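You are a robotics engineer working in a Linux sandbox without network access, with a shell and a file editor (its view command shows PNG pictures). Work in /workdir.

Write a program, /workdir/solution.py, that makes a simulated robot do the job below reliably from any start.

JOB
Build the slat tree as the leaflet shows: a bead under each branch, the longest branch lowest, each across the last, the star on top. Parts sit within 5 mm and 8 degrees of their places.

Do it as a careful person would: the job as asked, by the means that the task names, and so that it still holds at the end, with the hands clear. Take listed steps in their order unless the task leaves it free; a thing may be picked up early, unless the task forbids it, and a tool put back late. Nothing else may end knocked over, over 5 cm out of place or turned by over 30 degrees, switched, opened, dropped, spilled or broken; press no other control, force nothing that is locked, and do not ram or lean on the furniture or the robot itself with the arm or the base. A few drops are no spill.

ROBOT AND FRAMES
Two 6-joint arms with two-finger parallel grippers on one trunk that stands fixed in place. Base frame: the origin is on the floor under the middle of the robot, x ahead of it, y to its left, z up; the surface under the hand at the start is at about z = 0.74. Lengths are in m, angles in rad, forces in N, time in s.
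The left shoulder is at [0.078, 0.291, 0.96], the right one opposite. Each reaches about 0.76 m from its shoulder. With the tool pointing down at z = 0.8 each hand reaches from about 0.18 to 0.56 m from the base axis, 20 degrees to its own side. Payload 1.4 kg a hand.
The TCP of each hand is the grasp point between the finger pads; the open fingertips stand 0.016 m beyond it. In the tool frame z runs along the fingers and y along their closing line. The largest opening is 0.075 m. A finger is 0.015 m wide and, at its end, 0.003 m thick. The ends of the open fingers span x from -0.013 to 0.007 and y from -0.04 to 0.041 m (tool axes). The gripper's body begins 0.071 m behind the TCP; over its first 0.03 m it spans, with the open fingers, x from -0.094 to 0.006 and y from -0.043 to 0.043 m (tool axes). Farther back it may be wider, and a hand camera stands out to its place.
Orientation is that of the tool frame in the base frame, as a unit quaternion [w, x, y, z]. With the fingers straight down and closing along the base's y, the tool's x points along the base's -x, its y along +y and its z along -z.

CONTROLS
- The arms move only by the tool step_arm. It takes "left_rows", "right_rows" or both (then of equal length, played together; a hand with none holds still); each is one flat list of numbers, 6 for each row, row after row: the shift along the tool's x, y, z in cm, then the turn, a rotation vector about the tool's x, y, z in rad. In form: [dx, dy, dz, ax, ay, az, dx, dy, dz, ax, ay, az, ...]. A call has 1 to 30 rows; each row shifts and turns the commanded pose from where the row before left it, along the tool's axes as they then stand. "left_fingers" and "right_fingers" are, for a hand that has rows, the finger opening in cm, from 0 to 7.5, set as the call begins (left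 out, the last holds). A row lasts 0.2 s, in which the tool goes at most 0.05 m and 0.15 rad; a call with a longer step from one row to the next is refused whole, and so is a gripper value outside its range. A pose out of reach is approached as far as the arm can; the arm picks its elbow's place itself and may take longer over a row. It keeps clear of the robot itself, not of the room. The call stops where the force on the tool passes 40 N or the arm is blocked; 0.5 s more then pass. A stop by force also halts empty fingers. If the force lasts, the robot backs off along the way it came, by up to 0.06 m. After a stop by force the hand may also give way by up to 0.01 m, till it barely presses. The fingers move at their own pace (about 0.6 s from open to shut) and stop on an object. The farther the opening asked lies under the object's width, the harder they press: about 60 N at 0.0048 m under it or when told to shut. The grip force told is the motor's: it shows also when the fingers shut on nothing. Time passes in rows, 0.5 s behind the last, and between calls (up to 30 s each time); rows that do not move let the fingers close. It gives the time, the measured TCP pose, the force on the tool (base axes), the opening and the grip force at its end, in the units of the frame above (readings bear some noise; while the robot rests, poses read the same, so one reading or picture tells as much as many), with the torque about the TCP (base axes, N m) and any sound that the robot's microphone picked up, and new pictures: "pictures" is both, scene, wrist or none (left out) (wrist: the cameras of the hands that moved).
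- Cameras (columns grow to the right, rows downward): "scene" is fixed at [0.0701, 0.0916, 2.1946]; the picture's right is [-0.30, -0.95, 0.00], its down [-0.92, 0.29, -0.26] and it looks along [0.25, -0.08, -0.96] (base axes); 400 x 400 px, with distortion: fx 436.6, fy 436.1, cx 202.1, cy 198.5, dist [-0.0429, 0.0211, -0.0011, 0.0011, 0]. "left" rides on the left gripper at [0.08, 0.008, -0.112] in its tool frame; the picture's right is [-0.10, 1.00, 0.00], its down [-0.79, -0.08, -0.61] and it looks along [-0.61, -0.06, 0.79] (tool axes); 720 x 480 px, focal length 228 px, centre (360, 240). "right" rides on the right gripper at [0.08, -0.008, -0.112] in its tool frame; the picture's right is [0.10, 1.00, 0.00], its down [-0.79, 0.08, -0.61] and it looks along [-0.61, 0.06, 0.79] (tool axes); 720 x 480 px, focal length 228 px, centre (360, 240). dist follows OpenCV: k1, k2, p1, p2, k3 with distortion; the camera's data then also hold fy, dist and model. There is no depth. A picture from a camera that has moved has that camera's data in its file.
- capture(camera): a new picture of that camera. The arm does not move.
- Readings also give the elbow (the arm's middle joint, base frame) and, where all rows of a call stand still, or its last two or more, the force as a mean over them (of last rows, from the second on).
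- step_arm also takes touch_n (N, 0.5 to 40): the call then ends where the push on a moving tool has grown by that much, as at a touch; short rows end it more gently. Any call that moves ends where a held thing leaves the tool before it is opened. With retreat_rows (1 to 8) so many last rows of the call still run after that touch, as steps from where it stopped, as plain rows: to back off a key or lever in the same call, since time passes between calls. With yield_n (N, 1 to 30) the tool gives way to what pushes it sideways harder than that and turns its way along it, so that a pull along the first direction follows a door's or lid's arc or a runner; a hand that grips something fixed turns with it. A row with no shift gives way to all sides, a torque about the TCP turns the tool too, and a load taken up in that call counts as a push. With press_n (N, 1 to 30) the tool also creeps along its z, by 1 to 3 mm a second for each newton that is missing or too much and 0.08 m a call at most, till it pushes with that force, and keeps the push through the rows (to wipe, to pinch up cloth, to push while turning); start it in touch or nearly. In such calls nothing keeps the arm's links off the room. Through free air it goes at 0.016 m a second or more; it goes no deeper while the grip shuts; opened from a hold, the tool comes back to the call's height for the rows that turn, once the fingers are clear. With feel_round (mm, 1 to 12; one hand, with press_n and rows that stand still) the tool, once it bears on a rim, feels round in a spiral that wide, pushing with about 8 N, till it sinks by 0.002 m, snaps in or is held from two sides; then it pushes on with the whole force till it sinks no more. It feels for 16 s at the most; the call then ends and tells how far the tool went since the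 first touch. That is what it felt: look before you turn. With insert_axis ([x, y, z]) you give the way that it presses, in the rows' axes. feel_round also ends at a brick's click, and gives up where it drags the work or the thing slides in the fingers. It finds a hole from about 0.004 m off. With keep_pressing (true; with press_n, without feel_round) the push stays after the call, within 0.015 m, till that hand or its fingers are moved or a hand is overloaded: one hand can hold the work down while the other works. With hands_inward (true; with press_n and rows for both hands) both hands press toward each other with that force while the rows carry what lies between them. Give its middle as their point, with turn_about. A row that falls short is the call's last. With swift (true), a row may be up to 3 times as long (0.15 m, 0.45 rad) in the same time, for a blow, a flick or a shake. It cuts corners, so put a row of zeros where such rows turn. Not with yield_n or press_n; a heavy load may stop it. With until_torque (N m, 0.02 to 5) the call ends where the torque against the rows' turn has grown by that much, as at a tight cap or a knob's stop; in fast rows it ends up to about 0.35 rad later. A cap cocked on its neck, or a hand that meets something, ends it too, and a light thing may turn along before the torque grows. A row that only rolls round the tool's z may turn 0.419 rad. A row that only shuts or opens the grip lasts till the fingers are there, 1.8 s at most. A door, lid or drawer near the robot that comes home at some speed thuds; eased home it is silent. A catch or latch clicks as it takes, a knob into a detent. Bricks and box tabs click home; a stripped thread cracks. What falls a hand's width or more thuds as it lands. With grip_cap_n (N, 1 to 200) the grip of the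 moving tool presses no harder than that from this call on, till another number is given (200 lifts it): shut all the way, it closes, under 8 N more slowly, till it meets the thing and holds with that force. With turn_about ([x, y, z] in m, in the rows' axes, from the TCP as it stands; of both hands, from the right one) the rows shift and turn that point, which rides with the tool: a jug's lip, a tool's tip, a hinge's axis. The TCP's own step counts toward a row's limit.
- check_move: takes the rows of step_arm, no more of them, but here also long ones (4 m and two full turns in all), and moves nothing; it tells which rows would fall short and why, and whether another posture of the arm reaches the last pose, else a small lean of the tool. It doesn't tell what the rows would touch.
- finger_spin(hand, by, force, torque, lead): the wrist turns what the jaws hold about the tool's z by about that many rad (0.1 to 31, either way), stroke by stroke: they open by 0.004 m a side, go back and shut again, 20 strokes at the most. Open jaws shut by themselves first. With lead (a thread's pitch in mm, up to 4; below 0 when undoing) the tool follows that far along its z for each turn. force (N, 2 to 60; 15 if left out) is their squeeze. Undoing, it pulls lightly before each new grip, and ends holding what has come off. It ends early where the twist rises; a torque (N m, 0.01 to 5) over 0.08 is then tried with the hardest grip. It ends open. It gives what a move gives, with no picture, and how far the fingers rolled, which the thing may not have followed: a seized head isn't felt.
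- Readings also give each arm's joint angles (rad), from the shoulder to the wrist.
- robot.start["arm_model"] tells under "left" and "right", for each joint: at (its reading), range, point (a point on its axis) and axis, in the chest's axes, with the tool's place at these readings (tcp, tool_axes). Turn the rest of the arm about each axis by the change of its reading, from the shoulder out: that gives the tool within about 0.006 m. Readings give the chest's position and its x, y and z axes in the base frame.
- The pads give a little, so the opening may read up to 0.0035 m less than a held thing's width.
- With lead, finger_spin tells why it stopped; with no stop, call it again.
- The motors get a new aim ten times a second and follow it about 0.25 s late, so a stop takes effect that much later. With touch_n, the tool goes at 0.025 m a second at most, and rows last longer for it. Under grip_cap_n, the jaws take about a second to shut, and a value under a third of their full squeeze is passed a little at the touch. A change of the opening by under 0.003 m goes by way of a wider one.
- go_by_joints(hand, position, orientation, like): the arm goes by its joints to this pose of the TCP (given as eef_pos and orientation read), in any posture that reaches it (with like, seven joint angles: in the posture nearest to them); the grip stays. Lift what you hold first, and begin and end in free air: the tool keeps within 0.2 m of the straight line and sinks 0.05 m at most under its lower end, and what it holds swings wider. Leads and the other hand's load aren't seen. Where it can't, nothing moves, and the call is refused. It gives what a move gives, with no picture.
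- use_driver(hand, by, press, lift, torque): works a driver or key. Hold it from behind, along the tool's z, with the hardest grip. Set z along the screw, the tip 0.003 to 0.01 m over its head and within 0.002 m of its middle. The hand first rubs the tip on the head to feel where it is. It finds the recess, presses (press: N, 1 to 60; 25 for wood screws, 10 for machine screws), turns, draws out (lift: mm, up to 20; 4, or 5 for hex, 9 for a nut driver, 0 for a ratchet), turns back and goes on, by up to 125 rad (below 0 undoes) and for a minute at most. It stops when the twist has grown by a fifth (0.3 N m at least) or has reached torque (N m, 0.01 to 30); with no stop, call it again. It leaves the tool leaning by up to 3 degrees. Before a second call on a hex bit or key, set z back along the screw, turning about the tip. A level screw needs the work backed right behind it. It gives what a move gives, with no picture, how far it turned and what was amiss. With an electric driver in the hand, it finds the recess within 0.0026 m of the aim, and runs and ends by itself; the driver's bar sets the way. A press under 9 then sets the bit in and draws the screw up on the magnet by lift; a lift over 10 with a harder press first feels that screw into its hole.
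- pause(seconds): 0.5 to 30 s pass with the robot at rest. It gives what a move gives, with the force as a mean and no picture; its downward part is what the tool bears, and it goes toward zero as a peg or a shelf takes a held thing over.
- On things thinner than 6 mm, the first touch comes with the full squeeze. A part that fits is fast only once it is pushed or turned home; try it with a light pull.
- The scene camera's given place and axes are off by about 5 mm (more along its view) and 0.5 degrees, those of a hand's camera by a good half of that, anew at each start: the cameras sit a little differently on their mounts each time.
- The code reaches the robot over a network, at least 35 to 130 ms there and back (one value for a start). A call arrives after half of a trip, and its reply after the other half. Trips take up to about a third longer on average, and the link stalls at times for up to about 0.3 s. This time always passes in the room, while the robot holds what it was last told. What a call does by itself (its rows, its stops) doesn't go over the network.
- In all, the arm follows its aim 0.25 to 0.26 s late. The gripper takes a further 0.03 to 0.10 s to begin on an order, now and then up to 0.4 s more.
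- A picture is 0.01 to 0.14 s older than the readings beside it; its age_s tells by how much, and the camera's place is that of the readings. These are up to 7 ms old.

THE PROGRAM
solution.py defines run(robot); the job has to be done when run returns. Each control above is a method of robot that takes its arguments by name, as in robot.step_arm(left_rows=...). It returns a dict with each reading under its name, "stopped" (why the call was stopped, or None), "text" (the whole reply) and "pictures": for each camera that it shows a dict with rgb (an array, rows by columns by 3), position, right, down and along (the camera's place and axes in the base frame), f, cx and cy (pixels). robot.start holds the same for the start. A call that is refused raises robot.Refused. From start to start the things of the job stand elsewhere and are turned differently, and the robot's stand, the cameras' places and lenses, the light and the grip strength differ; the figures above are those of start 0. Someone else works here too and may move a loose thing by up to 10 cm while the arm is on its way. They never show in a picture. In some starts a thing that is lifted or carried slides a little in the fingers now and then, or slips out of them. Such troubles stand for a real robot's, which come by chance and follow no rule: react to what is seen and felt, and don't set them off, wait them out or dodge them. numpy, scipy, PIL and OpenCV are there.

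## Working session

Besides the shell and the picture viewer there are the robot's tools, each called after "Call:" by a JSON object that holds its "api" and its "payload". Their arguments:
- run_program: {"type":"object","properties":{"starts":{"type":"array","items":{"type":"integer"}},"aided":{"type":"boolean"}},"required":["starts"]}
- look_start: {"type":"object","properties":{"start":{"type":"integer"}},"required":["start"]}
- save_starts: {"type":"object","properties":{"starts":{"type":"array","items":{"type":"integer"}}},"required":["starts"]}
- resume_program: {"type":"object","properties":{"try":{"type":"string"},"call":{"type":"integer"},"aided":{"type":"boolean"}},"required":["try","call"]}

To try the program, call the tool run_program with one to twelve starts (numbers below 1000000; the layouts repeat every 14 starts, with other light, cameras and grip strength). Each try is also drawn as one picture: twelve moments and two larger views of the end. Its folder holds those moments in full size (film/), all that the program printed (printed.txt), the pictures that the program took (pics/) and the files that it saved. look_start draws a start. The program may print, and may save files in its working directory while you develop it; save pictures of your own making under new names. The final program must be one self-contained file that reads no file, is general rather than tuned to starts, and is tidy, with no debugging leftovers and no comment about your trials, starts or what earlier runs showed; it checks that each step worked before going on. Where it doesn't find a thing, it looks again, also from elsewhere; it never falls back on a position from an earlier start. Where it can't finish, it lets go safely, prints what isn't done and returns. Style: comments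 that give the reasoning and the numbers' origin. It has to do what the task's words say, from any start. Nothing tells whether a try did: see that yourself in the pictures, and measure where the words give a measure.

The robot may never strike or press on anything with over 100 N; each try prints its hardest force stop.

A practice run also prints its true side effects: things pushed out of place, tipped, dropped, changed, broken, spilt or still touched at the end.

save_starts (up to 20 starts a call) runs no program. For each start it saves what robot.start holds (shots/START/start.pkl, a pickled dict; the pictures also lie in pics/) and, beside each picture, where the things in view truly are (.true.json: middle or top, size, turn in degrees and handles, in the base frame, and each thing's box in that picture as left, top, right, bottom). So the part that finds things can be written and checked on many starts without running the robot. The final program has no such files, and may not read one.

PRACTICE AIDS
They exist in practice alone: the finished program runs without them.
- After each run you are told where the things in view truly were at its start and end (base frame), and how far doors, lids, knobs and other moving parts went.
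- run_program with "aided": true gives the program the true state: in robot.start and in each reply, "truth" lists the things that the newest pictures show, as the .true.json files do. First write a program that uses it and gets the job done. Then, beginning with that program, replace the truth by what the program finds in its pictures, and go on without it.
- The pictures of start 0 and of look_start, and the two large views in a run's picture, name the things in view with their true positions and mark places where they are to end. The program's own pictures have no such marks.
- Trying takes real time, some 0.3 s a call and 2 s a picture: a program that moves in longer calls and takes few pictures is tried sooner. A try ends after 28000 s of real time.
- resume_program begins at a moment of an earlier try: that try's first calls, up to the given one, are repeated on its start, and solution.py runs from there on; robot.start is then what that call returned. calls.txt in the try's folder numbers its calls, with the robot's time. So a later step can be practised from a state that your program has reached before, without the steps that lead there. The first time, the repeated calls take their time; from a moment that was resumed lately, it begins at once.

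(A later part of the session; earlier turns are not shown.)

```bash
cd /workdir; cat src/e_scene.py; cat dev/dbg.py dev/rec.py
```

```text
# ---------------------------------------------------------------- the table

def wall(a, b, thickness, height):
    return Solid(*(box((x - thickness / 2, x + thickness / 2), (y - thickness / 2, y + thickness / 2), (0, height))
                   for x, y, _ in (a, b)))


def ring(corners):
    return list(zip(corners, np.roll(corners, -1, axis=0)))


def dotted(corners, count):
    return np.vstack([np.linspace(a, b, count, endpoint=False) for a, b in ring(corners)]).round(5)


def tray_corners(grow, z):
    return np.c_[np.add(TRAY_HALF, grow) * [[1, 1], [-1, 1], [-1, -1], [1, -1]], [z] * 4]


# A tray's rim is 4 mm thick, and its place is known to 1 mm. It shows edges from its inner
# foot to its outer top; 5 mm beyond these, the tray's floor and the table are plain.
TRAY = Shape("tray", [wall(a, b, 0.006, TRAY_RIM) for a, b in ring(tray_corners(0, 0))])
TRAY_EDGES, TRAY_PLAIN = (np.vstack([dotted(tray_corners(*line), 12) for line in lines])
                          for lines in (((-0.0055, 0.004), (0.001, 0.014)), ((-0.0105, 0.004), (0.006, 0.016))))
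# The leaflet's board is 0.42 m wide and 0.265 m high and leans back on an easel.
BOARD_CORNERS = np.array([[0, 0.21, 0], [0.153, 0.21, 0.265], [0.153, -0.21, 0.265], [0, -0.21, 0]])
BOARD = Shape("leaflet", [Solid(BOARD_CORNERS, BOARD_CORNERS * [0, 1, 0] + [0.193, 0, 0])])
CELL = 0.003  # of the plan views
PLAN = np.dstack(np.meshgrid(np.arange(0.05, 1.05, CELL), np.arange(-0.8, 0.8, CELL)))


class EdgeMap:
    """Finds the grey fixtures: only where their edges truly are do all pictures have edges."""

    def __init__(self, views):
        self.edges = {}
        for view in views:
            light = np.log(cv2.GaussianBlur(view.maps[..., 0], (0, 0), 1.0) + 10)
            self.edges[view] = np.where(view.cover(view.robot(), 3), np.nan, ramp(np.hypot(*np.gradient(light)), 0.015, 0.08))

    def at(self, points):
        """The pictures' mean edge strength at a table of points; nearer views count more."""
        total, weights = 0, 3.0
        for view, edges in self.edges.items():
            values = cv2.remap(edges, np.float32(view.project(points)), None, cv2.INTER_LINEAR, borderValue=math.nan)
            weight = np.isfinite(values) / (((points - view.eye) ** 2).sum(2) + 0.05)
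            total, weights = total + weight * np.nan_to_num(values), weights + weight
        return np.float32(total / weights)

    def sharpen(self, tray):
        """A tray's best pose within 9 mm and 1.5 degrees of this one."""
        poses = [tray @ pose(rot_z(turn * DEG / 2), [x / 1000, y / 1000, 0])
                 for x, y, turn in product(range(-9, 10), range(-9, 10), range(-3, 4))]
        edges, plain = (self.at(np.array([apply(T, points) for T in poses])) for points in (TRAY_EDGES, TRAY_PLAIN))
        return poses[(edges - plain).mean(1).argmax()]

    def find(self, points, yaws, count):
        """The best poses on the table for points on a thing's edges."""
        pad, (rows, columns) = 100, PLAN.shape[:2]
        levels = {z: np.pad(self.at(np.insert(PLAN, 2, TABLE_Z + z, axis=2)), pad) for z in set(points[:, 2])}
        best, best_yaw = np.zeros((rows, columns)), np.zeros((rows, columns))
        for yaw in yaws:
            cells = pad + np.round(points @ rot_z(yaw).T / CELL).astype(int)
            score = sum(levels[z][j:j + rows, i:i + columns] for (i, j, _), z in zip(cells, points[:, 2])) / len(points)
            best_yaw[score > best] = yaw
            best = np.maximum(best, score)
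        found = []
        while len(found) < count and best.max() > 0.3:
            at = np.unravel_index(best.argmax(), best.shape)
            found.append(pose(rot_z(best_yaw[at]), [*PLAN[at], TABLE_Z]))
            best[np.linalg.norm(PLAN - PLAN[at], axis=2) < 0.26] = 0
        return found


def footprint(things):
    """An outline that surely lies within the table: round these things, and toward the far corners that they span."""
    points = np.vstack([apply(thing.T, thing.shape.corners)[:, :2] for thing in things])
    (_, right), (far, left) = points.min(0) + 0.05, points.max(0) - 0.05  # the table may be turned by some degrees
    return hull_of(np.vstack([points, [far, left], [far, right]]))


def seek_tree(views, tree):
    """The stand's pose, within 12 cm and 20 degrees of the last, that puts the tree's parts on their colours."""
    def scores(turn):
        move, total = stand @ pose(rot_z(turn)) @ inv(stand), 0
        for view, part in product(views, tree):
            dots = part.shape.dots
            points = apply(move @ part.T, 0.85 * dots[::1 + len(dots) // 40]) + shifts[:, None]
            colours = cv2.remap(view.maps, np.float32(view.project(points)), None, cv2.INTER_LINEAR)
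            total = total + likeness(part.shape.kind, colours).mean(1)
        return total

    stand, turns = tree[0].T, np.arange(-20, 21, 10) * DEG
    shifts = box(np.arange(-0.12, 0.12, 0.003), np.arange(-0.12, 0.12, 0.003), [0])
    table = np.array([scores(turn) - 0.1 * abs(turn) for turn in turns])
    turn, shift = np.unravel_index(table.argmax(), table.shape)
    return shifted(stand @ pose(rot_z(turns[turn])), shifts[shift])


class Scene:
    """What is known of the things on the table."""

    def __init__(self):
        self.parts, self.trays, self.fixtures, self.area = [], [], [], None
        self.lost_at = []  # places where parts went out of sight

    @property
    def things(self):
        return self.parts + self.fixtures

    def all(self, shape):
        return [part for part in self.parts if part.shape is shape]

    def missing(self):
        return [shape for shape in dict.fromkeys(KIT) if len(self.all(shape)) < KIT.count(shape)]

    def chart(self, views, arms):
        """Find the things and both arms' errors together, from views in many postures."""
        for reach in (10, 5, 3, 2):
            fingers = [trace_fingers(view, reach) for view in views[:6]]
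            fit(fingers, arms + views)
        # At first, two views may show a thing 10 cm apart. So the things that can't be mixed
        # up come first, and the beads last, when the arms are nearly calibrated.
        self.gather(views, arms, fingers, [STAND, TRUNK, STAR], 0.15)
        self.gather(views, arms, fingers, [STAND, TRUNK, STAR] + BRANCHES, 0.06)
        for part in self.gather(views, arms, fingers, KIT, 0.02):
            self.admit(part, views)
        for reach in (3, 2):
            self.refine(views, arms, fingers, reach, 0.003)
        edges = EdgeMap(views)
        self.trays = edges.find(TRAY_EDGES, np.arange(-90, 90) * DEG, 2)
        self.refine(views, arms, fingers, 2, 0.0004)
        self.trays = [edges.sharpen(T) for T in self.trays]
        self.fixtures = [Part(TRAY, T) for T in self.trays]
        self.fixtures += [Part(BOARD, T) for T in edges.find(dotted(BOARD_CORNERS, 6), np.arange(-60, 61) * DEG, 1)]
        # A bead that lies over 0.2 m beyond all else is some other round thing on another table.
        self.area = footprint(thing for thing in self.things if thing.shape is not BEAD)
        self.parts = [part for part in self.parts if self.on_table(part.xy, -0.2)]
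        self.area = footprint(self.things)
        self.fixtures.append(Part(CHEST, np.eye(4)))

    def gather(self, views, arms, fingers, shapes, gate):
        """Take sightings within a gate for one part, and fit the arms to that; gives the best borne out parts first."""
        spots = {}
        for score, new, view in sorted(((*seen, view) for view in views for seen in sightings(view, shapes)),
                                       key=lambda sighting: -sighting[0]):
            pixel = view.project(new.T[:3, 3])
            near = [p for p in spots if p.shape is new.shape and norm(p.xy - new.xy) < gate]
            part = min(near, key=lambda p: norm(p.xy - new.xy)) if near else self.lay(new).loosen(0.1, 0, 0.003)
            spots.setdefault(part, []).append((score, view, np.array([pixel, pixel])))
        for noise in (15, 6, 2.5, 1):
            marks = [(score, Marks(view, part, np.zeros((2, 3)), pixels, np.eye(2), noise))
                     for part, seen in spots.items() for score, view, pixels in seen]
            fit(fingers + [m for _, m in marks], arms + views + list(spots))
        return sorted(spots, key=lambda part: -sum((score - 0.5) * m.hits().sum() for score, m in marks if m.thing is part))

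    def best_turn(self, part, views):
        """Fit a loose part, stand and star from several turns; gives how well its outline and its hole agree."""
        results, T = [], part.T
        for turn in np.arange(0, part.shape.period - 0.01, 22.5 * DEG) if part.shape in (STAND, STAR) else [0]:
            part.expect(pose(rot_z(turn) @ T[:3, :3], T[:3, 3])).loosen(0.005, 0.3, 0.003)
            marks = match(views, [part], self.things, [part], (4, 3, 2, 2))
            score = agreement(marks, part)[0] * borne_out(marks, part)
            hole, size = agreement([m for m in marks if m.kind == "dark"], part)
            edge_on = not size and abs(T[2, 2]) < 0.9  # then a tipped bead's flat sides have to do
            results.append((score, score - 0.2 if edge_on else hole, part.T))
        score, hole, T = max(results, key=lambda result: result[0] + result[1])
        part.expect(T)
        return score, hole

    def admit(self, part, views):
        """Add a part if the kit lacks it, the views bear it out and it is no known one."""
        if part.shape in self.missing():
            score, hole = self.best_turn(part, views)
            new = all(norm(p.T[:3, 3] - part.T[:3, 3]) > 0.01 for p in self.parts)
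            if new and score > 0.5 and (hole > 0.5 or part.shape is not BEAD):  # a ball is no bead
                self.parts.append(part)

    def notice(self, view, tree):
        """Follow or forget loose parts that a view shows to have moved; gives the missing ones that it seems to show."""
        for part in [p for p in self.parts if p not in tree and not p.parent and norm(p.T[:3, 3] - view.eye) < 0.4]:
            score, size = agreement(trace(view, part, self.things, 3), part)
            if score < 0.25 and size > 15:
                marks = match([view], [part], self.things, [part.loosen(0.005, 0.15)], (8, 4, 2, 2))
                LOG('MOVED', part.shape.name, part.xy, score, size, agreement(marks, part)[0], borne_out(marks, part))
                if not borne_out(marks, part):
                    self.parts.remove(part)
        seen = sorted(sightings(view, self.missing(), self.parts, True), key=lambda sighting: -sighting[0])
        LOG('sighted', [(p.shape.name, round(float(s), 2), p.T[:3, 3] * 1e3) for s, p in seen])
        return [part for _, part in seen if self.on_table(part.xy, -0.15)]

    def best_tilt(self, part, views):
        """Fit a part freely, from several heights along the first view's line of sight."""
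        results, T = [], part.T
        for rise in (0, -0.007, 0.007, 0.014, 0.021):
            part.expect(pose(T[:3, :3], views[0].drop(views[0].project(T[:3, 3]), T[2, 3] + rise)[0]))
            marks = match(views, [part], self.things, views[1:] + [part.loosen(0.005, 0.15, 0.005, 0.15)], (8, 5, 3, 2, 2))
            results.append((agreement(marks, part)[0] + borne_out(marks, part), part.T))
        LOG('tilts', np.array([(s, T[2, 3] * 1e3) for s, T in results]).ravel())
        return self.ground(part.expect(max(results, key=lambda result: result[0])[1]))

    def refine(self, views, arms, fingers, reach, rise):
        marks = [m for view in views for part in self.parts for m in trace(view, part, self.things, reach)]
        fit(fingers + marks, arms + views + [self.lay(part).loosen(0.02, 0.3, rise) for part in self.parts], 4)

    def on_table(self, xy, margin=0.02):
        return cv2.pointPolygonTest(self.area, tuple(map(float, xy)), True) > margin

    def floor(self, xy, shape):
        """The height of what a part of this shape lies on at this place."""
        for stand in self.all(STAND):
            if shape is not STAND and norm(xy - stand.xy) < STAND_RADIUS:
                return stand.T[2, 3] + STAND_HEIGHT / 2
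        if not self.trays:
            return TABLE_Z + TRAY_FLOOR / 2
        on_tray = any((abs(apply(inv(tray), np.r_[xy, 0])[:2]) < TRAY_HALF).all() for tray in self.trays)
        return TABLE_Z + TRAY_FLOOR * on_tray

    def lay(self, part):
        """Put a part's pose level on the floor, in the way of lying that is nearest to it."""
        R = part.T[:3, :3]
        rest = min(range(len(part.shape.rests)), key=lambda k: abs(abs(R[2, 2]) - abs(part.shape.rests[k][0][2, 2])))
        yaw = yaw_of(R @ part.shape.rests[rest][0].T)
        return part.expect(lying(part.shape, rest, yaw, part.xy, self.floor(part.xy, part.shape)))

    def ground(self, part):
        """Lay a part level, unless it stands 8 mm higher than that: then a rim or a part, 10 mm or more, props it up."""
        T, level = part.T, self.lay(part).T
        top, level_top = (apply(P, part.shape.corners)[:, 2].max() for P in (T, level))
        return part.expect(T if top > level_top + 0.008 else level)



# ---- dev only: logging
MAX_MISHAPS=18
import time as _t
np.set_printoptions(precision=2,suppress=True,linewidth=190)
_LF=open('log.txt','w');_N=[0];_T0=_t.process_time()
def LOG(*a):
    a=[round(float(x),4) if isinstance(x,(float,np.floating)) else x for x in a]
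    print(f'[{len(REC.log)-1} {_t.process_time()-_T0:.0f}s]',*a,file=_LF,flush=True)
_KN={'tree bead':'bead','tree branch':'branch','log slice stand':'stand','square tree trunk':'trunk','tree top star':'star'}
def SHOW(tag,views,parts,marks):
    out=[]
    for p in parts:
        a,n=agreement(marks,p);s=f'{p.shape.kind} {a:.2f}/{n}'
        c=[q for q in REC.last.get('truth',[]) if _KN.get(q['name'])==p.shape.kind]
        if c:
            q=min(c,key=lambda q:norm(q['centre']-p.T[:3,3]));s+=f" d{((p.T[:3,3]-q['centre'])*1e3).round(1)} tilt {math.acos(min(1,abs(p.T[2,2])))/DEG:.1f}/{q['tilt']} yaw {yaw_of(p.T)/DEG:.1f}/{q['yaw']:.0f} z{q['centre'][2]}"
        out.append(s)
    LOG(tag,' | '.join(out));ims=[]
    for v in views[:2]:
        m=v.maps;g=m[...,0];im=np.dstack([g*np.exp(-m[...,2]),g,g*np.exp(m[...,1])]).clip(0,255).astype(np.uint8)
        if not parts:ims.append(im[::-1,::-1]);continue
        o=np.int32(np.clip(v.project(parts[-1].T[:3,3])-[130,170],0,[460,220]));im=cv2.resize(im[o[1]:o[1]+260,o[0]:o[0]+260],None,fx=2,fy=2,interpolation=cv2.INTER_CUBIC)
        for p in parts:
            for so,T in p.pieces():
                P=apply(T,so.corners)
                if v.ahead(P)[:,2].min()>.01: cv2.polylines(im,[np.int32(((hull_of(v.project(P))-o+.5)*2-.5)*8)],True,(255,0,255),1,cv2.LINE_AA,3)
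        for k in marks:
            if k.view is v:
                for u in k.pixels: cv2.circle(im,tuple(int(x) for x in (u-o+.5)*2),0,(255,255,0),-1)
        ims.append(im[::-1,::-1])
    cv2.imwrite(f'show_{len(REC.log)-1:04d}_{tag}.jpg',np.hstack(ims),[1,85])

# ---- dev only: record replies
import pickle as _pk, time as _tm
class _Rec:
    def __init__(s,robot):
        s.r=robot;s.start=robot.start;s.Refused=robot.Refused;s.log=[('start',{},s.slim(robot.start))];s.last=robot.start
    def slim(s,r):
        r=dict(r);r['pictures']={k:{a:b for a,b in p.items() if a!='rgb'} for k,p in (r.get('pictures') or {}).items()};return r
    def __getattr__(s,n):
        def f(**k):
            try: r=getattr(s.r,n)(**k)
            except s.Refused as e:
                s.log.append((n,k,str(e)));raise
            s.log.append((n,k,s.slim(r)));s.last=r;return r
        return f
_run=run
def run(robot):
    global REC
    REC=_Rec(robot)
    try:_run(REC)
    finally:_pk.dump(REC.log,open('log.pkl','wb'))
```

```bash
cd /workdir; cat src/f_move.py
```

```text
# ---------------------------------------------------------------- moving

FRICTION_LAG = np.array([1.1, 4.2, 2.5, 11, 9.5, 10]) / 1000  # rad by which each motor trails its aim
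LEAD = FRICTION_LAG + [BACKLASH, 0, 0, 0, 0, 0]
ROW_SHIFT, ROW_TURN = 0.04, 0.12  # four fifths of what a row may go
REARMOST = 0.1  # the hand stays ahead of the shoulders: what is behind them was not surveyed
BEARING = 7.5  # N upward; on the way down, friction alone reads as up to 6 N
# Hand poses (x, y, z, yaw toward the middle, lean) that show the whole table and turn every
# joint widely. They stay over the tallest loose part and short of the leaflet.
SURVEY = ((0.30, 0.17, 0.98, 0, 0), (0.37, 0.25, 0.99, 0, 10), (0.29, 0.42, 0.97, 0, 0),
          (0.47, 0.45, 1.00, 20, 20), (0.48, 0.30, 0.97, 70, 5), (0.45, 0.14, 1.00, 80, 40),
          (0.50, 0.15, 1.00, 0, 40), (0.45, 0.14, 0.88, 35, 30), (0.50, 0.33, 0.90, 0, 20),
          (0.36, 0.42, 0.91, -70, 15), (0.26, 0.28, 0.95, 80, 0))


class Room:
    """The obstacles about an arm."""

    def __init__(self, things, pieces=()):
        pieces = [piece for thing in things for piece in thing.pieces()] + list(pieces)
        self.solids = [(solid, inv(T), apply(T, solid.dots)) for solid, T in pieces]
        self.low = np.array([dots.min(0) for _, _, dots in self.solids])
        self.high = np.array([dots.max(0) for _, _, dots in self.solids])

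    def clearance(self, pieces, enough=0.02, stop=0.0):
        """The pieces' least distance from the obstacles, as far as it lies between stop and enough."""
        least = enough
        for solid, T in pieces:
            dots = apply(T, solid.dots)
            gaps = np.maximum(self.low - dots.max(0), dots.min(0) - self.high).max(1)
            for k in np.flatnonzero(gaps < least):
                other, back, its_dots = self.solids[k]
                least = min(least, other.clearance(apply(back, dots)), solid.clearance(apply(inv(T), its_dots)))
                if least < stop:
                    return least
        return least

    def clear(self, pieces, margin):
        return self.clearance(pieces, margin, margin) >= margin


def lowest(pieces):
    return min((solid.corners @ T[2, :3]).min() + T[2, 3] for solid, T in pieces)


def apart(a, b):
    """About how far the hand goes between two postures: each joint's turn times its usual lever."""
    return norm((b - a) * [0.55, 0.45, 0.4, 0.25, 0.2, 0.12])


def joint_line(a, b):
    """Postures from a (left out) to b, the hand going about 12 mm from one to the next."""
    return list(np.linspace(a, b, 2 + int(apart(a, b) / 0.012))[1:])


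def route(arm, goal, room, berth):
    """The corners of a way to a posture that gives everything a berth (less near its ends), or None.

    From both ends, straight legs are tried toward random postures till they meet.
    """
    def free(q):
        margin = min(berth, *(gap + 0.12 * apart(q, end) for end, gap in ends))
        pieces, tool = arm.pieces(q), arm.frames(q)[-1]
        return (lowest(pieces) > TABLE_Z + TRAY_FLOOR + margin and apart(arm.solve(tool)[0], q) < 1e-3
                and tool[0, 3] > REARMOST and arm.body_room(q) > tightest and room.clear(pieces, margin))

    def grow(ways, to):
        way = min(ways, key=lambda way: apart(way[-1], to) + 0.05 * len(way))
        line = joint_line(way[-1], to)
        steps = list(takewhile(free, line))
        if len(steps) < len(line):
            steps = steps[:-2]
        ways.append(way + steps[-1:])
        return ways[-1]

    start, random = arm.now.q, np.random.default_rng(0)
    ends = [(q, min(room.clearance(arm.pieces(q), stop=-1), lowest(arm.pieces(q)) - TABLE_Z - TRAY_FLOOR) - 0.003)
            for q in (start, goal)]
    tightest = min(0, arm.body_room(start), arm.body_room(goal)) - 0.002
    sides = [[start]], [[goal]]
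    for n, spread in enumerate(np.linspace(0, 1, 200) ** 0.5 if room.clear(arm.pieces(goal), 0) else ()):
        via = start + (goal - start) * random.uniform() + 0.7 * spread * (random.normal(size=6) - [0, 1, 0, 0, 0, 0])
        here = grow(sides[n % 2], via.clip(arm.limits[:, 0] + 0.02, arm.limits[:, 1] - 0.02))
        there = grow(sides[1 - n % 2], here[-1])
        if apart(here[-1], there[-1]) < 1e-6:
            rest, corners = (here + there[-2::-1])[::-1 if n % 2 else 1], []
            while len(rest) > 1:  # leave out needless corners
                rest = rest[next(k for k in range(len(rest) - 1, 0, -1)
                                 if k == 1 or all(map(free, joint_line(rest[0], rest[k])))):]
                corners.append(rest[0])
            return corners
    return None


class Rig:
    """Moves both arms by their true, calibrated poses, and takes their pictures."""

    def __init__(self, robot):
        self.robot, self.scene = robot, Scene()
        self.arms = [Arm(name, robot.start) for name in ("left", "right")]

    def other(self, arm):
        return self.arms[arm is self.arms[0]]

    def read(self, reply):
        for arm in self.arms:
            arm.now = Posture(arm, reply, arm.now)
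            arm.now.lag = arm.solve(arm.aim)[0] - arm.now.q

    def play(self, ways, fingers=None, **options):
        """One call through these postures for each arm. Each joint is aimed ahead by its friction and backlash."""
        aims = {arm: arm.aim for arm in ways}
        for arm, way in ways.items():
            rows, last = [], arm.now.q
            for q in way:
                arm.heading, last = np.clip(arm.heading + (q - last) / (FRICTION_LAG / 2 + 0.001), -1, 1), q
                aim = shifted(arm.frames(q + LEAD * arm.heading)[-1], arm.trim)
                step, aims[arm] = inv(aims[arm]) @ aim, aim
                arm.trim *= math.exp(-norm(step[:3, 3]) / 0.25)  # 0.25 m away, it says little
                rows += np.r_[100 * step[:3, 3], rotvec(step[:3, :3])].tolist()
            options[arm.name + "_rows"] = rows or [0.0] * (6 if fingers is None else 24)
            if fingers is not None:
                options[arm.name + "_fingers"] = 100 * min(fingers, OPEN)
        reply = self.robot.step_arm(**options)
        for arm in ways:
            arm.aim = aims[arm]
        self.read(reply)
        LOG('HEARD', reply.get('heard')) if reply.get('heard') else 0
        if reply["stopped"] or any(norm(arm.aim - arm.now.read) > 0.12 or norm((arm.aim - arm.now.read)[:3, 3]) > 0.025
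                                   for arm in ways):
            for arm in ways:
                self.hold_still(arm)
            raise arm.mishap(arm.true_frames(last)[-1], reply["stopped"] or "fell short of its way")
        return reply

    def hold_still(self, arm):
        """At the start or after a stop, only a move to a stated pose tells what is commanded: the one where the tool is."""
        arm.aim, arm.trim = arm.now.read, np.zeros(3)
        x, y, z, w = Rotation.from_matrix(arm.aim[:3, :3]).as_quat()
        self.read(self.robot.go_by_joints(hand=arm.name, position=arm.aim[:3, 3].tolist(),
                                          orientation=[w, x, y, z], like=np.insert(arm.now.q, 2, 0).tolist()))

    def relax(self, arm):
        """Where the tool rests farther off its aim than friction explains, as after a load, aim where it is."""
        off = inv(arm.aim) @ arm.now.read
        if norm(off[:3, 3]) > 0.009 or norm(rotvec(off[:3, :3])) > 0.03:
            self.hold_still(arm)

    def grip(self, arm, opening, force=200):
        self.play({arm: []}, opening, grip_cap_n=force)

    def release(self, arm, opening):
        """Open the fingers, anew if a stop halts them."""
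        arm.held = None
        for _ in range(3):
            with suppress(Mishap):
                self.grip(arm, opening)
                break
        self.relax(arm)

    def follow(self, ways, pace=1.0, fingers=None):
        """Go along finely spaced postures, starting and ending gently."""
        courses = {}
        for arm, way in ways.items():
            way = np.array([arm.now.q, *way])
            tools = [arm.frames(q)[-1] for q in way]
            rows = [max(norm(B[:3, 3] - A[:3, 3]) / ROW_SHIFT, norm(B[:3, :3] - A[:3, :3]) / 2 ** 0.5 / ROW_TURN) + 1e-9
                    for A, B in zip(tools, tools[1:])]
            courses[arm] = way, np.r_[0, np.cumsum(rows)] / pace
        longest = max(rows[-1] for _, rows in courses.values())
        calls = math.ceil(longest / 26)
        count = math.ceil(longest / calls) + min(4, math.ceil(2 * longest))
        speeds = np.minimum(np.minimum(np.arange(count) + 1, np.arange(count)[::-1] + 0.5), 4)
        for call in range(calls):
            shares = (call + np.cumsum(speeds) / speeds.sum()) / calls
            self.play({arm: np.array([np.interp(shares * rows[-1], rows, joint) for joint in way.T]).T
                       for arm, (way, rows) in courses.items()}, fingers)

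    def glide(self, arm, *tools, pace=0.25):
        """Move the tool along straight lines through these poses."""
        way = [arm.motors_for(T) for A, B in zip((arm.tool, *tools), tools) for T in between(A, B, 0.005)]
        if way[-1][1] < 0:
            raise arm.mishap(tools[-1], "can't reach a pose")
        self.follow({arm: [q for q, leeway in way if leeway >= 0]}, pace)

    def correct(self, arm, miss):
        """Learn from a miss in free air: half of it is a steady offset, the rest is chance."""
        arm.trim = np.clip(arm.trim - miss / 2, -0.009, 0.009)

    def settle(self, arm, tool):
        """Take up what friction and sag leave, till the pads are within 1.7 mm of their place and bear on nothing."""
        for left in range(4, -1, -1):
            miss, bears = apply(arm.tool, PAD) - apply(tool, PAD), arm.now.force[2] > BEARING
            LOG('settle', miss * 1e3, arm.now.force)
            if not bears and norm(miss) < (0.0017 if left else 0.004):
                return
            if bears:
                tool = raised(tool, 0.0015)
            else:
                self.correct(arm, miss)
            self.glide(arm, tool)
        raise arm.mishap(tool, "is held up")

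    def room(self, *left_out, more=()):
        left_out = [*left_out, *(arm.held for arm in self.arms)]
        return Room([thing for thing in self.scene.things if thing not in left_out], more)

    def travel(self, arm, tool, fingers=math.nan, may_ask=True):
        """Go to a pose through free air, round whatever is in the way; the other arm may be asked to leave."""
        self.relax(arm)
        if fingers < arm.now.opening - 0.001:  # the way is gone with the narrower opening
            self.grip(arm, fingers)
        for berth, pace, ask in ((0.025, 1, False), (0.012, 0.4, False), (0.012, 0.4, may_ask)):
            if ask:
                self.rest(self.other(arm), may_ask=False)
            corners = route(arm, arm.motors_for(tool)[0], self.room(more=self.other(arm).pieces()), berth)
            if corners:
                break
        else:
            raise arm.mishap(tool, "has no free way")
        for q in corners:
            self.follow({arm: joint_line(arm.now.q, q)}, pace * (0.7 if arm.held else 1.0))
        if fingers > arm.now.opening + 0.001:
            self.grip(arm, fingers)

    def rest(self, arm, may_ask=True):
        self.travel(arm, pose(hand_axes(0, 15 * DEG), [0.3, 0.42 * arm.side, 0.98]), may_ask=may_ask)

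    def arrive(self, arm, way, fingers=math.nan):
        """Travel to the first of these poses; if the other arm is near any of them, it goes to its rest first."""
        room = Room([], self.other(arm).pieces())
        if not all(room.clear(arm.pieces(arm.motors_for(T)[0]), 0.04) for T in way):
            self.rest(self.other(arm))
        self.travel(arm, way[0], fingers)

    def look(self, *arms):
        """A view from each of these hands, at rest."""
        reply = self.play({arm: [] for arm in arms}, pictures="wrist")
        views = [View(arm, reply["pictures"][arm.name], self.other(arm)) for arm in arms]
        for view in views:
            if view.arm.held:
                view.arm.held.parent = view
        return views

    def viewpoints(self, arm, points, hiders, room, distance, slope):
        """Free hand poses that show the points, nearest to that distance and downward slope first."""
        target, options = points.mean(0), []
        for yaw, farther, steeper, up in product(np.arange(-180, 180, 20) * DEG, (0, 0.05, 0.12, 0.2),
                                                 np.array([0, -12, 15]) * DEG, np.array([15, 32, 48]) * DEG):
            # "up" is the target's angle from the fingers' direction; the fingertips are at 30 degrees.
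            R = hand_axes(yaw, math.pi / 2 - slope - steeper - up)
            eye = target - (distance + farther) * (rot_z(yaw) @ rot_y(slope + steeper))[:, 0]
            tool = pose(R, eye - R @ arm.mount[:3, 3])
            q, spare = arm.motors_for(tool)
            if spare > 0.08 and tool[0, 3] > REARMOST + 0.02:
                options.append((8 * farther + 2 * abs(steeper) + 0.3 * norm(q - arm.now.q), q, tool, eye))
        for _, q, tool, eye in sorted(options, key=lambda option: option[0]):
            pieces, hand = arm.pieces(q) + finger_pieces(tool, arm.widest()), hand_pieces(tool, arm.widest(), False)
            if (lowest(pieces) > TABLE_Z + 0.03 and unhidden(eye, points, hiders + hand).mean() > 0.8
                    and room.clear(pieces, 0.03)):
                yield tool

    def survey(self):
        views = [View(arm, self.robot.start["pictures"][arm.name], self.other(arm)) for arm in self.arms]
        for arm in self.arms:
            self.hold_still(arm)
        for n, (x, y, z, yaw, lean) in enumerate(SURVEY):
            goals = {arm: pose(hand_axes(-arm.side * yaw * DEG, lean * DEG), [x, arm.side * y, z]) for arm in self.arms}
            # Open and nearly shut fingers hide different parts of the table.
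            self.follow({arm: joint_line(arm.now.q, arm.motors_for(T)[0]) for arm, T in goals.items()},
                        fingers=OPEN if n % 3 == 1 else 0.01)
            views += self.look(*self.arms)
        self.scene.chart(views, self.arms)
```

```bash
cd /workdir; cat src/g_plan.py
```

```text
# ---------------------------------------------------------------- planning

PAD = np.array([-0.002, 0, 0.008])  # the middle of the pads' last 15 mm, in tool axes
FLOOR_GAP = 0.002  # under the fingertips at a grip
LIFT = 0.016  # straight up from the table: clears a tray's rim
ARRIVAL, HOVER = 0.02, 0.007  # between a part and the tip or hole, when it arrives and when it is lined up
RELEASE, RETREAT = 0.012, 0.045  # how far the fingers open, and then draw back, at the tree
MAX_DROP = 0.072  # a part may slide down the trunk's last bit: from under a hand's width it lands softly
LEANS = np.array([-40, -28, -15, 0, 15, 28, 36, 42, 47, 52, 58, 61, 64]) * DEG
LEAST_GAIN = 0.008  # in reach, for a push to be worth while: twice its usual miss
USUAL_LEAN, OFF_HOLE = 45 * DEG, 0.028  # held so, a branch keeps the trunk clear of the gripper's body


def pinches(shape, T):
    """Where two fingers can hold a part: middle, closing line (its own axes) and width."""
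    x, y, z = np.eye(3)
    if shape is BEAD:
        level = math.atan2(T[2, 0], -T[2, 1])
        turns = np.arange(0, 180, 15) * DEG if abs(T[2, 2]) > 0.97 else [level]
        return [(0 * z, rot_z(turn) @ x, BEAD_WIDTH) for turn in turns]
    if shape is STAR:  # on its faces, clear of the socket, or on its two side points, if need be from corner to corner
        lines = [rot_z(skew * DEG) @ x for skew in (0, -10, 10, -18, 18)]
        return [(0.008 * z, y, STAR_WIDTH)] + [(0.011 * z, line, abs(line) @ [0.055, STAR_WIDTH, 0]) for line in lines]
    if shape is TRUNK:
        return [(along * z, line, TRUNK_WIDTH) for along in np.linspace(-0.04, 0.04, 5) for line in (x, y)]
    end = shape.length / 2 - BRANCH_POINT - 0.006
    return [(side * along * x, y, BRANCH_WIDTH) for along in {min(end, OFF_HOLE), min(end, 0.05), end} for side in (-1, 1)]


def symmetries(shape):
    """The turns that leave a part looking the same."""
    flips = [np.eye(3)] if shape is STAR else [np.eye(3), rot_x(math.pi)]
    return [pose(rot_z(turn) @ flip) for flip in flips for turn in np.arange(0, 6.28, shape.period or 15 * DEG)]


def raised(T, by):
    return shifted(T, by * UP)


def backed(tool, by):
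    return shifted(tool, -by * tool[:3, 2])


def lean_of(tool):
    return math.atan2(-tool[2, 0], -tool[2, 2])


def strain(arm, *tools):
    """A cost that grows as these poses near the arm's limits (infinite beyond them) or poses that have failed."""
    cost = 0
    for tool in tools:
        room = arm.motors_for(tool)[1]
        if room < 0.025:
            return math.inf
        failures = sum(norm((tool - T) * [0.1, 0.1, 0.1, 1]) < 0.025 for T in arm.failed)  # 25 mm or 10 degrees
        cost = max(cost, 0.08 / room + 0.3 * failures)
    return cost


class Grip:
    """A way for an arm to hold a part; local is the part's pose in tool axes."""

    def __init__(self, arm, shape, local, width, cost=0.0):
        self.arm, self.shape, self.local, self.width, self.cost = arm, shape, local, width, cost

    def tool(self, T):
        return T @ inv(self.local)

    def slid(self, local):
        return Grip(self.arm, self.shape, local, self.width)

    def closed(self, T):
        """The grip that has come about with the tool where it is: the pads have squared and centred the part."""
        spin = math.remainder(math.atan2(self.local[1, 1], self.local[1, 0]), math.pi / 2)  # a bead's axes may lie any way
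        R = self.local[:3, :3] @ rot_z(spin if self.shape is BEAD else 0)
        return self.slid(pose(R, (inv(self.arm.tool) @ T)[:3, 3] * [1, 0, 1]))

    def rise(self, T):
        """How much higher the fingers have to be to clear what the part lies on; infinite if the camera is too low."""
        tool, floor = self.tool(T), apply(T, self.shape.corners)[:, 2].min()
        rise = max(0, floor + FLOOR_GAP - lowest(finger_pieces(tool, self.width + 0.01)))
        return rise if lowest(body_pieces(tool)) + rise > TABLE_Z + TRAY_FLOOR + 0.004 else math.inf

    def squeeze(self, opening):
        """A cost for fingers that pass the part closely."""
        return 40 * max(0, self.width + 0.02 - opening)

    def approach(self, T):
        """The tool's poses on its way to the part, the grip last."""
        tool = raised(self.tool(T), min(self.rise(T), 0.004))
        return [backed(raised(tool, LIFT), 0.04 if self.shape is STAR else 0.025), raised(tool, LIFT), tool]

    def opening(self, T, room):
        """The widest opening with which the hand gets at the part past its neighbours, or None."""
        way = self.approach(T)
        if (strain(self.arm, *way) < math.inf and room.clear(self.arm.links(way[-1]), 0.015)
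                and room.clear(finger_pieces(way[-1], self.width), 0.0015)  # or they would pinch a tray's rim too
                and all(room.clear(body_pieces(tool), 0.006) for tool in way[::-1])):
            for spare in (0.022, 0.015, 0.009):
                opening = min(self.width + spare, OPEN)
                if all(room.clear(finger_pieces(tool, opening), margin)
                       for tool, margin in zip(way[::-1], (spare / 6, spare / 6, 0.006))):
                    return opening
        return None

    def can_leave(self, tool, room):
        """Whether the hand has room to open at this pose in the tree, and to draw back."""
        rest = body_pieces(tool) + hand_pieces(backed(tool, RETREAT), self.width + RELEASE) + self.arm.links(tool)
        return (room.clear(finger_pieces(tool, self.width + RELEASE), 0.0005)
                and room.clear(rest, 0.004) and lowest(rest) > TABLE_Z + 0.01)


def grips(arms, shape, T):
    """All grips on a part at this pose that are in reach and keep the hand off the floor."""
    found = []
    for (middle, line, width), sign in product(pinches(shape, T), (-1, 1)):
        across = sign * T[:3, :3] @ line
        if abs(across[2]) > 0.5:
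            continue
        level = rot_z(math.atan2(-across[0], across[1])) @ rot_x(math.asin(across[2]))
        unsure = 10 * (norm(middle) + width) + 10 * abs(line[0] * line[1]) * (shape is STAR)  # off centre, wide or askew
        for lean in LEANS:
            R = level @ hand_axes(0, lean)
            tool = pose(R, apply(T, middle) - R @ PAD)
            costs = {arm: strain(arm, tool) for arm in arms}
            rise = Grip(None, shape, inv(tool) @ T, width).rise(T) if min(costs.values()) < math.inf else math.inf
            if rise < 0.008:  # half of the pads' length
                found += [Grip(arm, shape, inv(raised(tool, rise)) @ T, width, cost + unsure)
                          for arm, cost in costs.items() if cost < math.inf]
    return found


class Seat:
    """A part's place in the tree: its poses there, and how far it slides along the trunk to get there."""

    def __init__(self, base, shape, height, slide, turns):
        self.base, self.shape, self.slide = base, shape, slide
        self.locals = [pose(rot_z(turn), height * UP) @ S for turn in turns for S in symmetries(shape)]
        self.known = {}

    def pose(self, local, above=0.0):
        return self.base.T @ raised(local, above)

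    def lean(self, local, above):
        """How far that pose is off the plumb line through the stand's hole."""
        foot = apply(self.base.T, (STAND_DEPTH - self.base.shape.height) / 2 * UP)
        return (self.pose(local, above)[:3, 3] - foot) * [1, 1, 0]

    def fill(self, part, local):
        """Let a part ride on the seat's base. Trunk and holes have about 0.6 mm of play, which allows some 2 degrees."""
        play = [0.02, 0.02, 0.02, 0.002, 0.002, 0.001] if self.shape is TRUNK else [0.015, 0.015, 0.03, 4e-4, 4e-4, 7e-4]
        part.parent = self.base
        return part.expect(pose(rot_z(yaw_of(local)), local[:3, 3]), play)

    def recall(self, method, grip, local, *more):
        """Many grips end in the same hand pose; each of these is worked out only once."""
        key = method, grip.arm, *grip.tool(local).round(3).flat
            self.known[key] = method(grip, local, *more)

    def strain(self, grip, local):
        """The cost of reaching the seat with this grip; infinite where it can't."""
        high, low = (grip.tool(self.pose(local, above)) for above in (self.slide + ARRIVAL, 0))
        between_fingers = self.shape.kind == "branch" and grip.local[2, 3] < PAD[2]
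        if between_fingers or low[2, 2] > 0.3 or lean_of(low) < 0:
            return math.inf
        return strain(grip.arm, high, low, backed(low, RETREAT))

    def drop(self, grip, local, room):
        """How far above the seat the hand has to let go; infinite where that is too far."""
        reached = math.inf
        for above in np.linspace(self.slide + HOVER, 0, 2 + int(self.slide / 0.008)):
            if not grip.can_leave(grip.tool(self.pose(local, above)), room):
                break
            reached = above
        allowed = 0 if self.shape in (TRUNK, STAR) else min(max(self.slide - 0.025, 0), MAX_DROP)
        return reached if reached <= allowed else math.inf


Plan = namedtuple("Plan", "cost part grip goal")


def cheapest(plans):
    return min(filter(None, plans), key=lambda plan: plan.cost, default=None)


def first(plans):
    return next(filter(None, plans), None)


def plan_mount(rig, part, T, seat, held=None):
    """The best way to take the part from pose T into the tree, or None; the goal is its pose on the seat's base."""
    room = rig.room(part)
    options = []
    for grip, local in product([held] if held else grips(rig.arms, part.shape, T), seat.locals):
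        cost = seat.recall(seat.strain, grip, local)
        if cost < (2.0 if held else 1.0):  # leaves some degrees for lining up
            options.append((grip.cost + cost + abs(lean_of(grip.tool(seat.pose(local))) - USUAL_LEAN), grip, local))
    openings, best = {held: OPEN}, Plan(math.inf, part, None, None)
    for cost, grip, local in sorted(options, key=lambda option: option[0]):
        if cost > best.cost - 0.2:
            break
        if openings.get(grip, True):
            cost += 3 * seat.recall(seat.drop, grip, local, room)
            if cost < best.cost and grip not in openings:
                openings[grip] = grip.opening(T, room)
            if openings.get(grip):
                best = cheapest([best, Plan(cost + grip.squeeze(openings[grip]), part, grip, local)])
    return best if best.grip else None


def threading_strain(arms, T):
    """The cost of bringing branches in the usual grip, both ways round, over the trunk of a stand at this pose."""
    tip = apply(T, (STAND_HEIGHT / 2 - STAND_DEPTH + TRUNK_LENGTH + ARRIVAL + BRANCH_HEIGHT) * UP)
    yaws = yaw_of(T) + np.arange(4) * math.pi / 2
    tools = [pose(hand_axes(yaw, USUAL_LEAN), tip - (OFF_HOLE + PAD[2]) * rot_z(yaw)[:, 0]) for yaw in yaws]
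    return max(min(strain(arm, tool) for arm, tool in product(arms, tools[way::2])) for way in (0, 1))


def plan_stand(rig, stand, arm):
    """Where branches would be hard to thread: a turn and shift of the stand, by the trunk in this hand; or None."""
    T, room = stand.T, rig.room(stand)
    grip, gap = Grip(arm, STAND, inv(arm.tool) @ T, TRUNK_WIDTH), room.clearance(stand.pieces()) - 0.002
    worth, options = threading_strain(rig.arms, T) - 0.2, []
    for turn, x, y in product(np.linspace(-48, 48, 9) * DEG, np.linspace(-0.1, 0, 6), np.linspace(-0.06, 0.06, 7)):
        goal, effort = pose(rot_z(turn) @ T[:3, :3], T[:3, 3] + [x, y, 0]), 0.4 * abs(turn) + 6 * math.hypot(x, y)
        if effort < worth:
            options.append(Plan(effort + threading_strain(rig.arms, goal), stand, grip, goal))
    return first(plan for plan in sorted(options, key=lambda plan: plan.cost) if plan.cost < worth and all(
        strain(arm, grip.tool(S), backed(grip.tool(S), RETREAT)) < 1 and grip.can_leave(grip.tool(S), room)
        and room.clear(STAND.pieces(S), gap) for S in between(T, plan.goal, 0.015)))


def open_grips(arms, shape, T, room):
    """The grips that get past the neighbours, each with its cost, about the cheapest first."""
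    for grip in sorted(grips(arms, shape, T), key=lambda grip: grip.cost):
        opening = grip.opening(T, room)
        if opening:
            yield grip, grip.cost + grip.squeeze(opening)


def free_poses(rig, part, due):
    """Poses to put a part down in, with either side up: random ones clear of the other things, at last where it lay."""
    scene, shape, random = rig.scene, part.shape, np.random.default_rng(0)
    stand = scene.all(STAND)[0]
    rooms = rig.room(part), rig.room(part, stand)
    flips = [S for S in symmetries(shape) if S[0, 0] > 0.999]
    for n in range(3000):
        # On the stand's rim a bead lies high enough for a flat grip, which takes it all down the trunk.
        high = due and shape is BEAD and n % 2
        xy = stand.xy + 0.044 * rot_z(random.uniform(0, 6.28))[:2, 0] if high else random.uniform((0.25, -0.5), (0.62, 0.5))
        T = lying(shape, n % 2 if shape is STAR else 0, random.uniform(0, 6.28), xy, scene.floor(xy, shape))
        if scene.on_table(xy) and rooms[high].clear(shape.pieces(T), 0.015):
            yield [T @ S for S in flips]
    yield [T for T in part.lay_at if part.parent and rooms[0].clear(shape.core.pieces(T), 0)]


def plan_shift(rig, part, T, seat, held=None):
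    """The best way to put the part down at a goal from which either hand can mount it (if there is a seat), or None."""
    def put_downs():
        for goals in free_poses(rig, part, bool(seat)) if takes else ():
            options = [Plan(cost + strain(grip.arm, grip.tool(goal)) + norm(goal[:2, 3] - T[:2, 3]), part, grip, goal)
                       for (grip, cost), goal in product(takes, goals) if grip.tool(goal)[2, 2] < 0]
            for plan in sorted(options, key=lambda plan: plan.cost)[:3]:
                opening = plan.grip.rise(plan.goal) < 0.004 and plan.grip.opening(plan.goal, room)
                if opening:
                    yield plan._replace(cost=plan.cost + plan.grip.squeeze(opening))
                    break

    room = rig.room(part)
    takes = [(held, 0)] if held else list(islice(open_grips(rig.arms, part.shape, T, room), 24))
    if not seat:
        return first(put_downs())
    pairs = ((plan, plan_mount(rig, part, plan.goal, seat)) for plan in islice(put_downs(), 80))
    return cheapest(islice((plan._replace(cost=plan.cost + onward.cost) for plan, onward in pairs if onward), 6))


def plan_put(rig, arm, seat=None):
    """A way to put down what a hand holds; if the part has slid so that there is none, one for the grip as it was taken."""
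    part = arm.held
    return first(plan_shift(rig, part, part.T, goal, grip)
                 for grip in (arm.taken.slid(part.local), arm.taken) for goal in dict.fromkeys([seat, None]))


def perch(tool):
    """Where the fingertips wait before and after a push."""
    return backed(raised(tool, HOVER), ARRIVAL)


def tips(arms, shape, T, point, sink):
    """Poses, as grips, that set a corner of the shut fingertips at a point, or into a hole there; the best first."""
    found = []
    for yaw, lean, roll in product(np.arange(0, 360, 15) * DEG, np.arange(25, 61, 5) * DEG, np.arange(0, 360, 20) * DEG):
        R = hand_axes(yaw, lean) @ rot_z(roll)
        corner, *sides = FINGER_LINE[[3, 1, 4] if R[2, 0] < 0 else [4, 3, 5]] * [1, 0, 1] @ R.T
        slope = min((side - corner)[2] / norm(side - corner) for side in sides)
        if slope > 0.33:
            tool = pose(R, point - corner - sink * 0.007 * slope * UP)  # in a hole it sinks by about 7 mm times this sine
            found += [Grip(arm, shape, inv(tool) @ T, 0, strain(arm, tool, perch(tool)) - 3 * slope) for arm in arms]
    return sorted((tip for tip in found if tip.cost < math.inf), key=lambda tip: tip.cost)


def passable(tip, way, room, margin=0.002):
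    """A part's poses on a way, as far as the shut hand can follow them, and come and leave there."""
    def free(T):
        return all(strain(tip.arm, tool) < math.inf and lowest(body_pieces(tool)) > TABLE_Z + 0.014
                   and room.clear(finger_pieces(tool, SHUT), margin)
                   and room.clear(body_pieces(tool) + tip.arm.links(tool), 0.006)
                   for tool in (tip.tool(T), perch(tip.tool(T))))

    return list(takewhile(free, way))


def drag_gap(shape, T, room):
    """The distance that a pushed part's core keeps from other things: 8 mm, or less if it starts near them."""
    return np.clip(room.clearance(shape.core.pieces(T)) - 0.002, 0, 0.008)


def drag_way(rig, shape, T, room, longest=0.6):
    """The poses on the best free way over the table to a place where the part can be gripped."""
    gap = drag_gap(shape, T, room)
    queue, tried, best = [(0, [(0, 0)])], set(), []
    while queue and queue[0][0] < longest:
        length, cells = heapq.heappop(queue)
        if cells[-1] not in tried:
            tried.add(cells[-1])
            way = [shifted(T, rot_z(yaw_of(T)) @ [*cell, 0] * 0.012) for cell in cells]
            if length and not (rig.scene.on_table(way[-1][:2, 3], 0) and room.clear(shape.core.pieces(way[-1]), gap)):
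                continue
            for _, cost in islice(open_grips(rig.arms, shape, way[-1], room), 3 * (length > 0.02)):
                if length + 0.1 * max(0, cost - 1.1) < longest:  # an easy grip is worth some centimetres more
                    longest, best = length + 0.1 * max(0, cost - 1.1), way
            for step in product((-1, 0, 1), repeat=2):
                heapq.heappush(queue, (length + 0.012 * norm(step), cells + [tuple(np.add(cells[-1], step))]))
    return best


def half_of(shape, T):
    """From a slat's middle to one of its ends; zero for other parts."""
    return T[:3, 2] * TRUNK_LENGTH / 2 if shape is TRUNK else T[:3, 0] * shape.length / 2


def remoteness(arms, shape, T):
    """How far from its shoulder a wrist has to be for a grip: on a slat, it is 0.1 m beyond an end."""
    half = half_of(shape, T)
    wrists = T[:3, 3] + np.outer((-1, 1), half + 0.1 * half / max(norm(half), 0.01))
    return cdist(wrists[:, :2], [arm.foot[:2] for arm in arms]).min()


def nearer_way(rig, shape, T, room):
    """The poses on the straight way that brings a part nearest to a grip, and leaves it room to swing."""
    def free(S):
        return rig.scene.on_table(S[:2, 3], 0) and room.clear(shape.pieces(S), gap)

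    gap = max(room.clearance(shape.pieces(T), 0.025) - 0.002, 0)
    lines = [[T, *takewhile(free, between(T, shifted(T, pull), 0.012))] for pull in circle(0.15, 0)]
    ways = [line[:n + 1] for line in lines for n in range(len(line))]
    return min(ways, key=lambda way: remoteness(rig.arms, shape, way[-1]) + LEAST_GAIN * (len(way) > 1))


def plan_drag(rig, part, find_way=drag_way):
    """For a part that no hand can grip: a pull by its hole toward a better place (the goal is its way), or None."""
    shape, T, room = part.shape, part.T, rig.room(part)
    hooks = tips(rig.arms, shape, T, T[:3, 3] + shape.height / 2 * UP, True) if shape.rims and abs(T[2, 2]) > 0.7 else []
    margins = 0.002, -0.001  # if need be, the fingers use the millimetre by which a rim is taken too thick
    hooks = [hook for hook in hooks if passable(hook, [T], room, margins[-1])]
    way = find_way(rig, shape, T, room)[:22] if hooks else []  # over 0.25 m, it turns by a few degrees only
    best = Plan(0, part, None, [T])
    for margin, hook in product(margins, hooks):
        if passable(hook, way[len(best.goal):][:1], room, margin):
            best = max(best, Plan(hook.cost, part, hook, passable(hook, way, room, margin)), key=lambda plan: len(plan.goal))
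    return best if best.grip else None


def plan_push(rig, part, spot, ahead, shift):
    """A push that comes at a slat's side along ahead and shifts this spot on its middle line, or None."""
    T, room, itself = part.T, rig.room(part), Room([part])
    for behind in (0.014, 0.02, 0.026):  # a leaning finger meets the top edge some 10 mm before its tip would
        way = [T] + between(T, shifted(T, shift + (behind - 0.01) * ahead), 0.012)
        for tip in tips(rig.arms, part.shape, T, spot - (part.shape.width / 2 + behind) * ahead, False):
            if itself.clear(hand_pieces(tip.tool(T), SHUT), 0.002) and len(passable(tip, way, room)) == len(way):
                return Plan(tip.cost, part, tip, way)
    return None


def plan_turn(rig, part):
    """For a long part that can't be dragged either: a push at one end that swings it to a better place, or None."""
    shape, T, room = part.shape, part.T, rig.room(part)
    half, gap = half_of(shape, T), drag_gap(shape, T, room)
    least, nearest = remoteness(rig.arms, shape, T) - LEAST_GAIN, None
    for angle, end in product(np.array([35, -35, 25, -25, 15, -15]) * DEG, (half, -half) if half.any() else ()):
        # Pushed three quarters of the way out, a slat turns about a point halfway out on its other side.
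        spot, pivot = T[:3, 3] + 0.75 * end, T[:3, 3] - 0.5 * end
        swings = [pose(rot_z(share * angle), pivot) @ pose(p=-pivot) for share in np.linspace(0.2, 1, 5)]
        if all(room.clear(shape.core.pieces(S @ T), gap) for S in swings):
            plan = plan_push(rig, part, spot, np.sign(angle) * np.cross(UP, end) / norm(end), apply(swings[-1], spot) - spot)
            if plan and drag_way(rig, shape, swings[-1] @ T, room, 0.1):
                return plan
            if plan and remoteness(rig.arms, shape, swings[-1] @ T) < least:
                least, nearest = remoteness(rig.arms, shape, swings[-1] @ T), plan
    return nearest or plan_drag(rig, part, nearer_way)  # at the edge of reach it takes several small steps


def plan_shove(rig, part):
    """For a part on its side: a push near its top toward free room, which also lays a branch or bead flat; or None."""
    shape, T, room = part.shape, part.T, rig.room(part)
    turns = {BEAD: (0, 180, 30, 210, -30, 150), STAR: range(0, 360, 30), TRUNK: ()}.get(shape, (0, 180))
    size = shape.height if shape is STAR else shape.width
    sides = [rot_z(yaw_of(T) + turn * DEG)[:, 1] for turn in turns if abs(T[2, 2]) < 0.7]
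    sides.sort(key=lambda side: -room.clearance(shape.pieces(shifted(T, 0.025 * side))))
    spots = (T[:3, 3] + shape.width / 4 * UP + (0.75 * shape.width - size / 2) * side for side in sides)
    return first(plan_push(rig, part, spot, side, 0.75 * size * side) for spot, side in zip(spots, sides))
```

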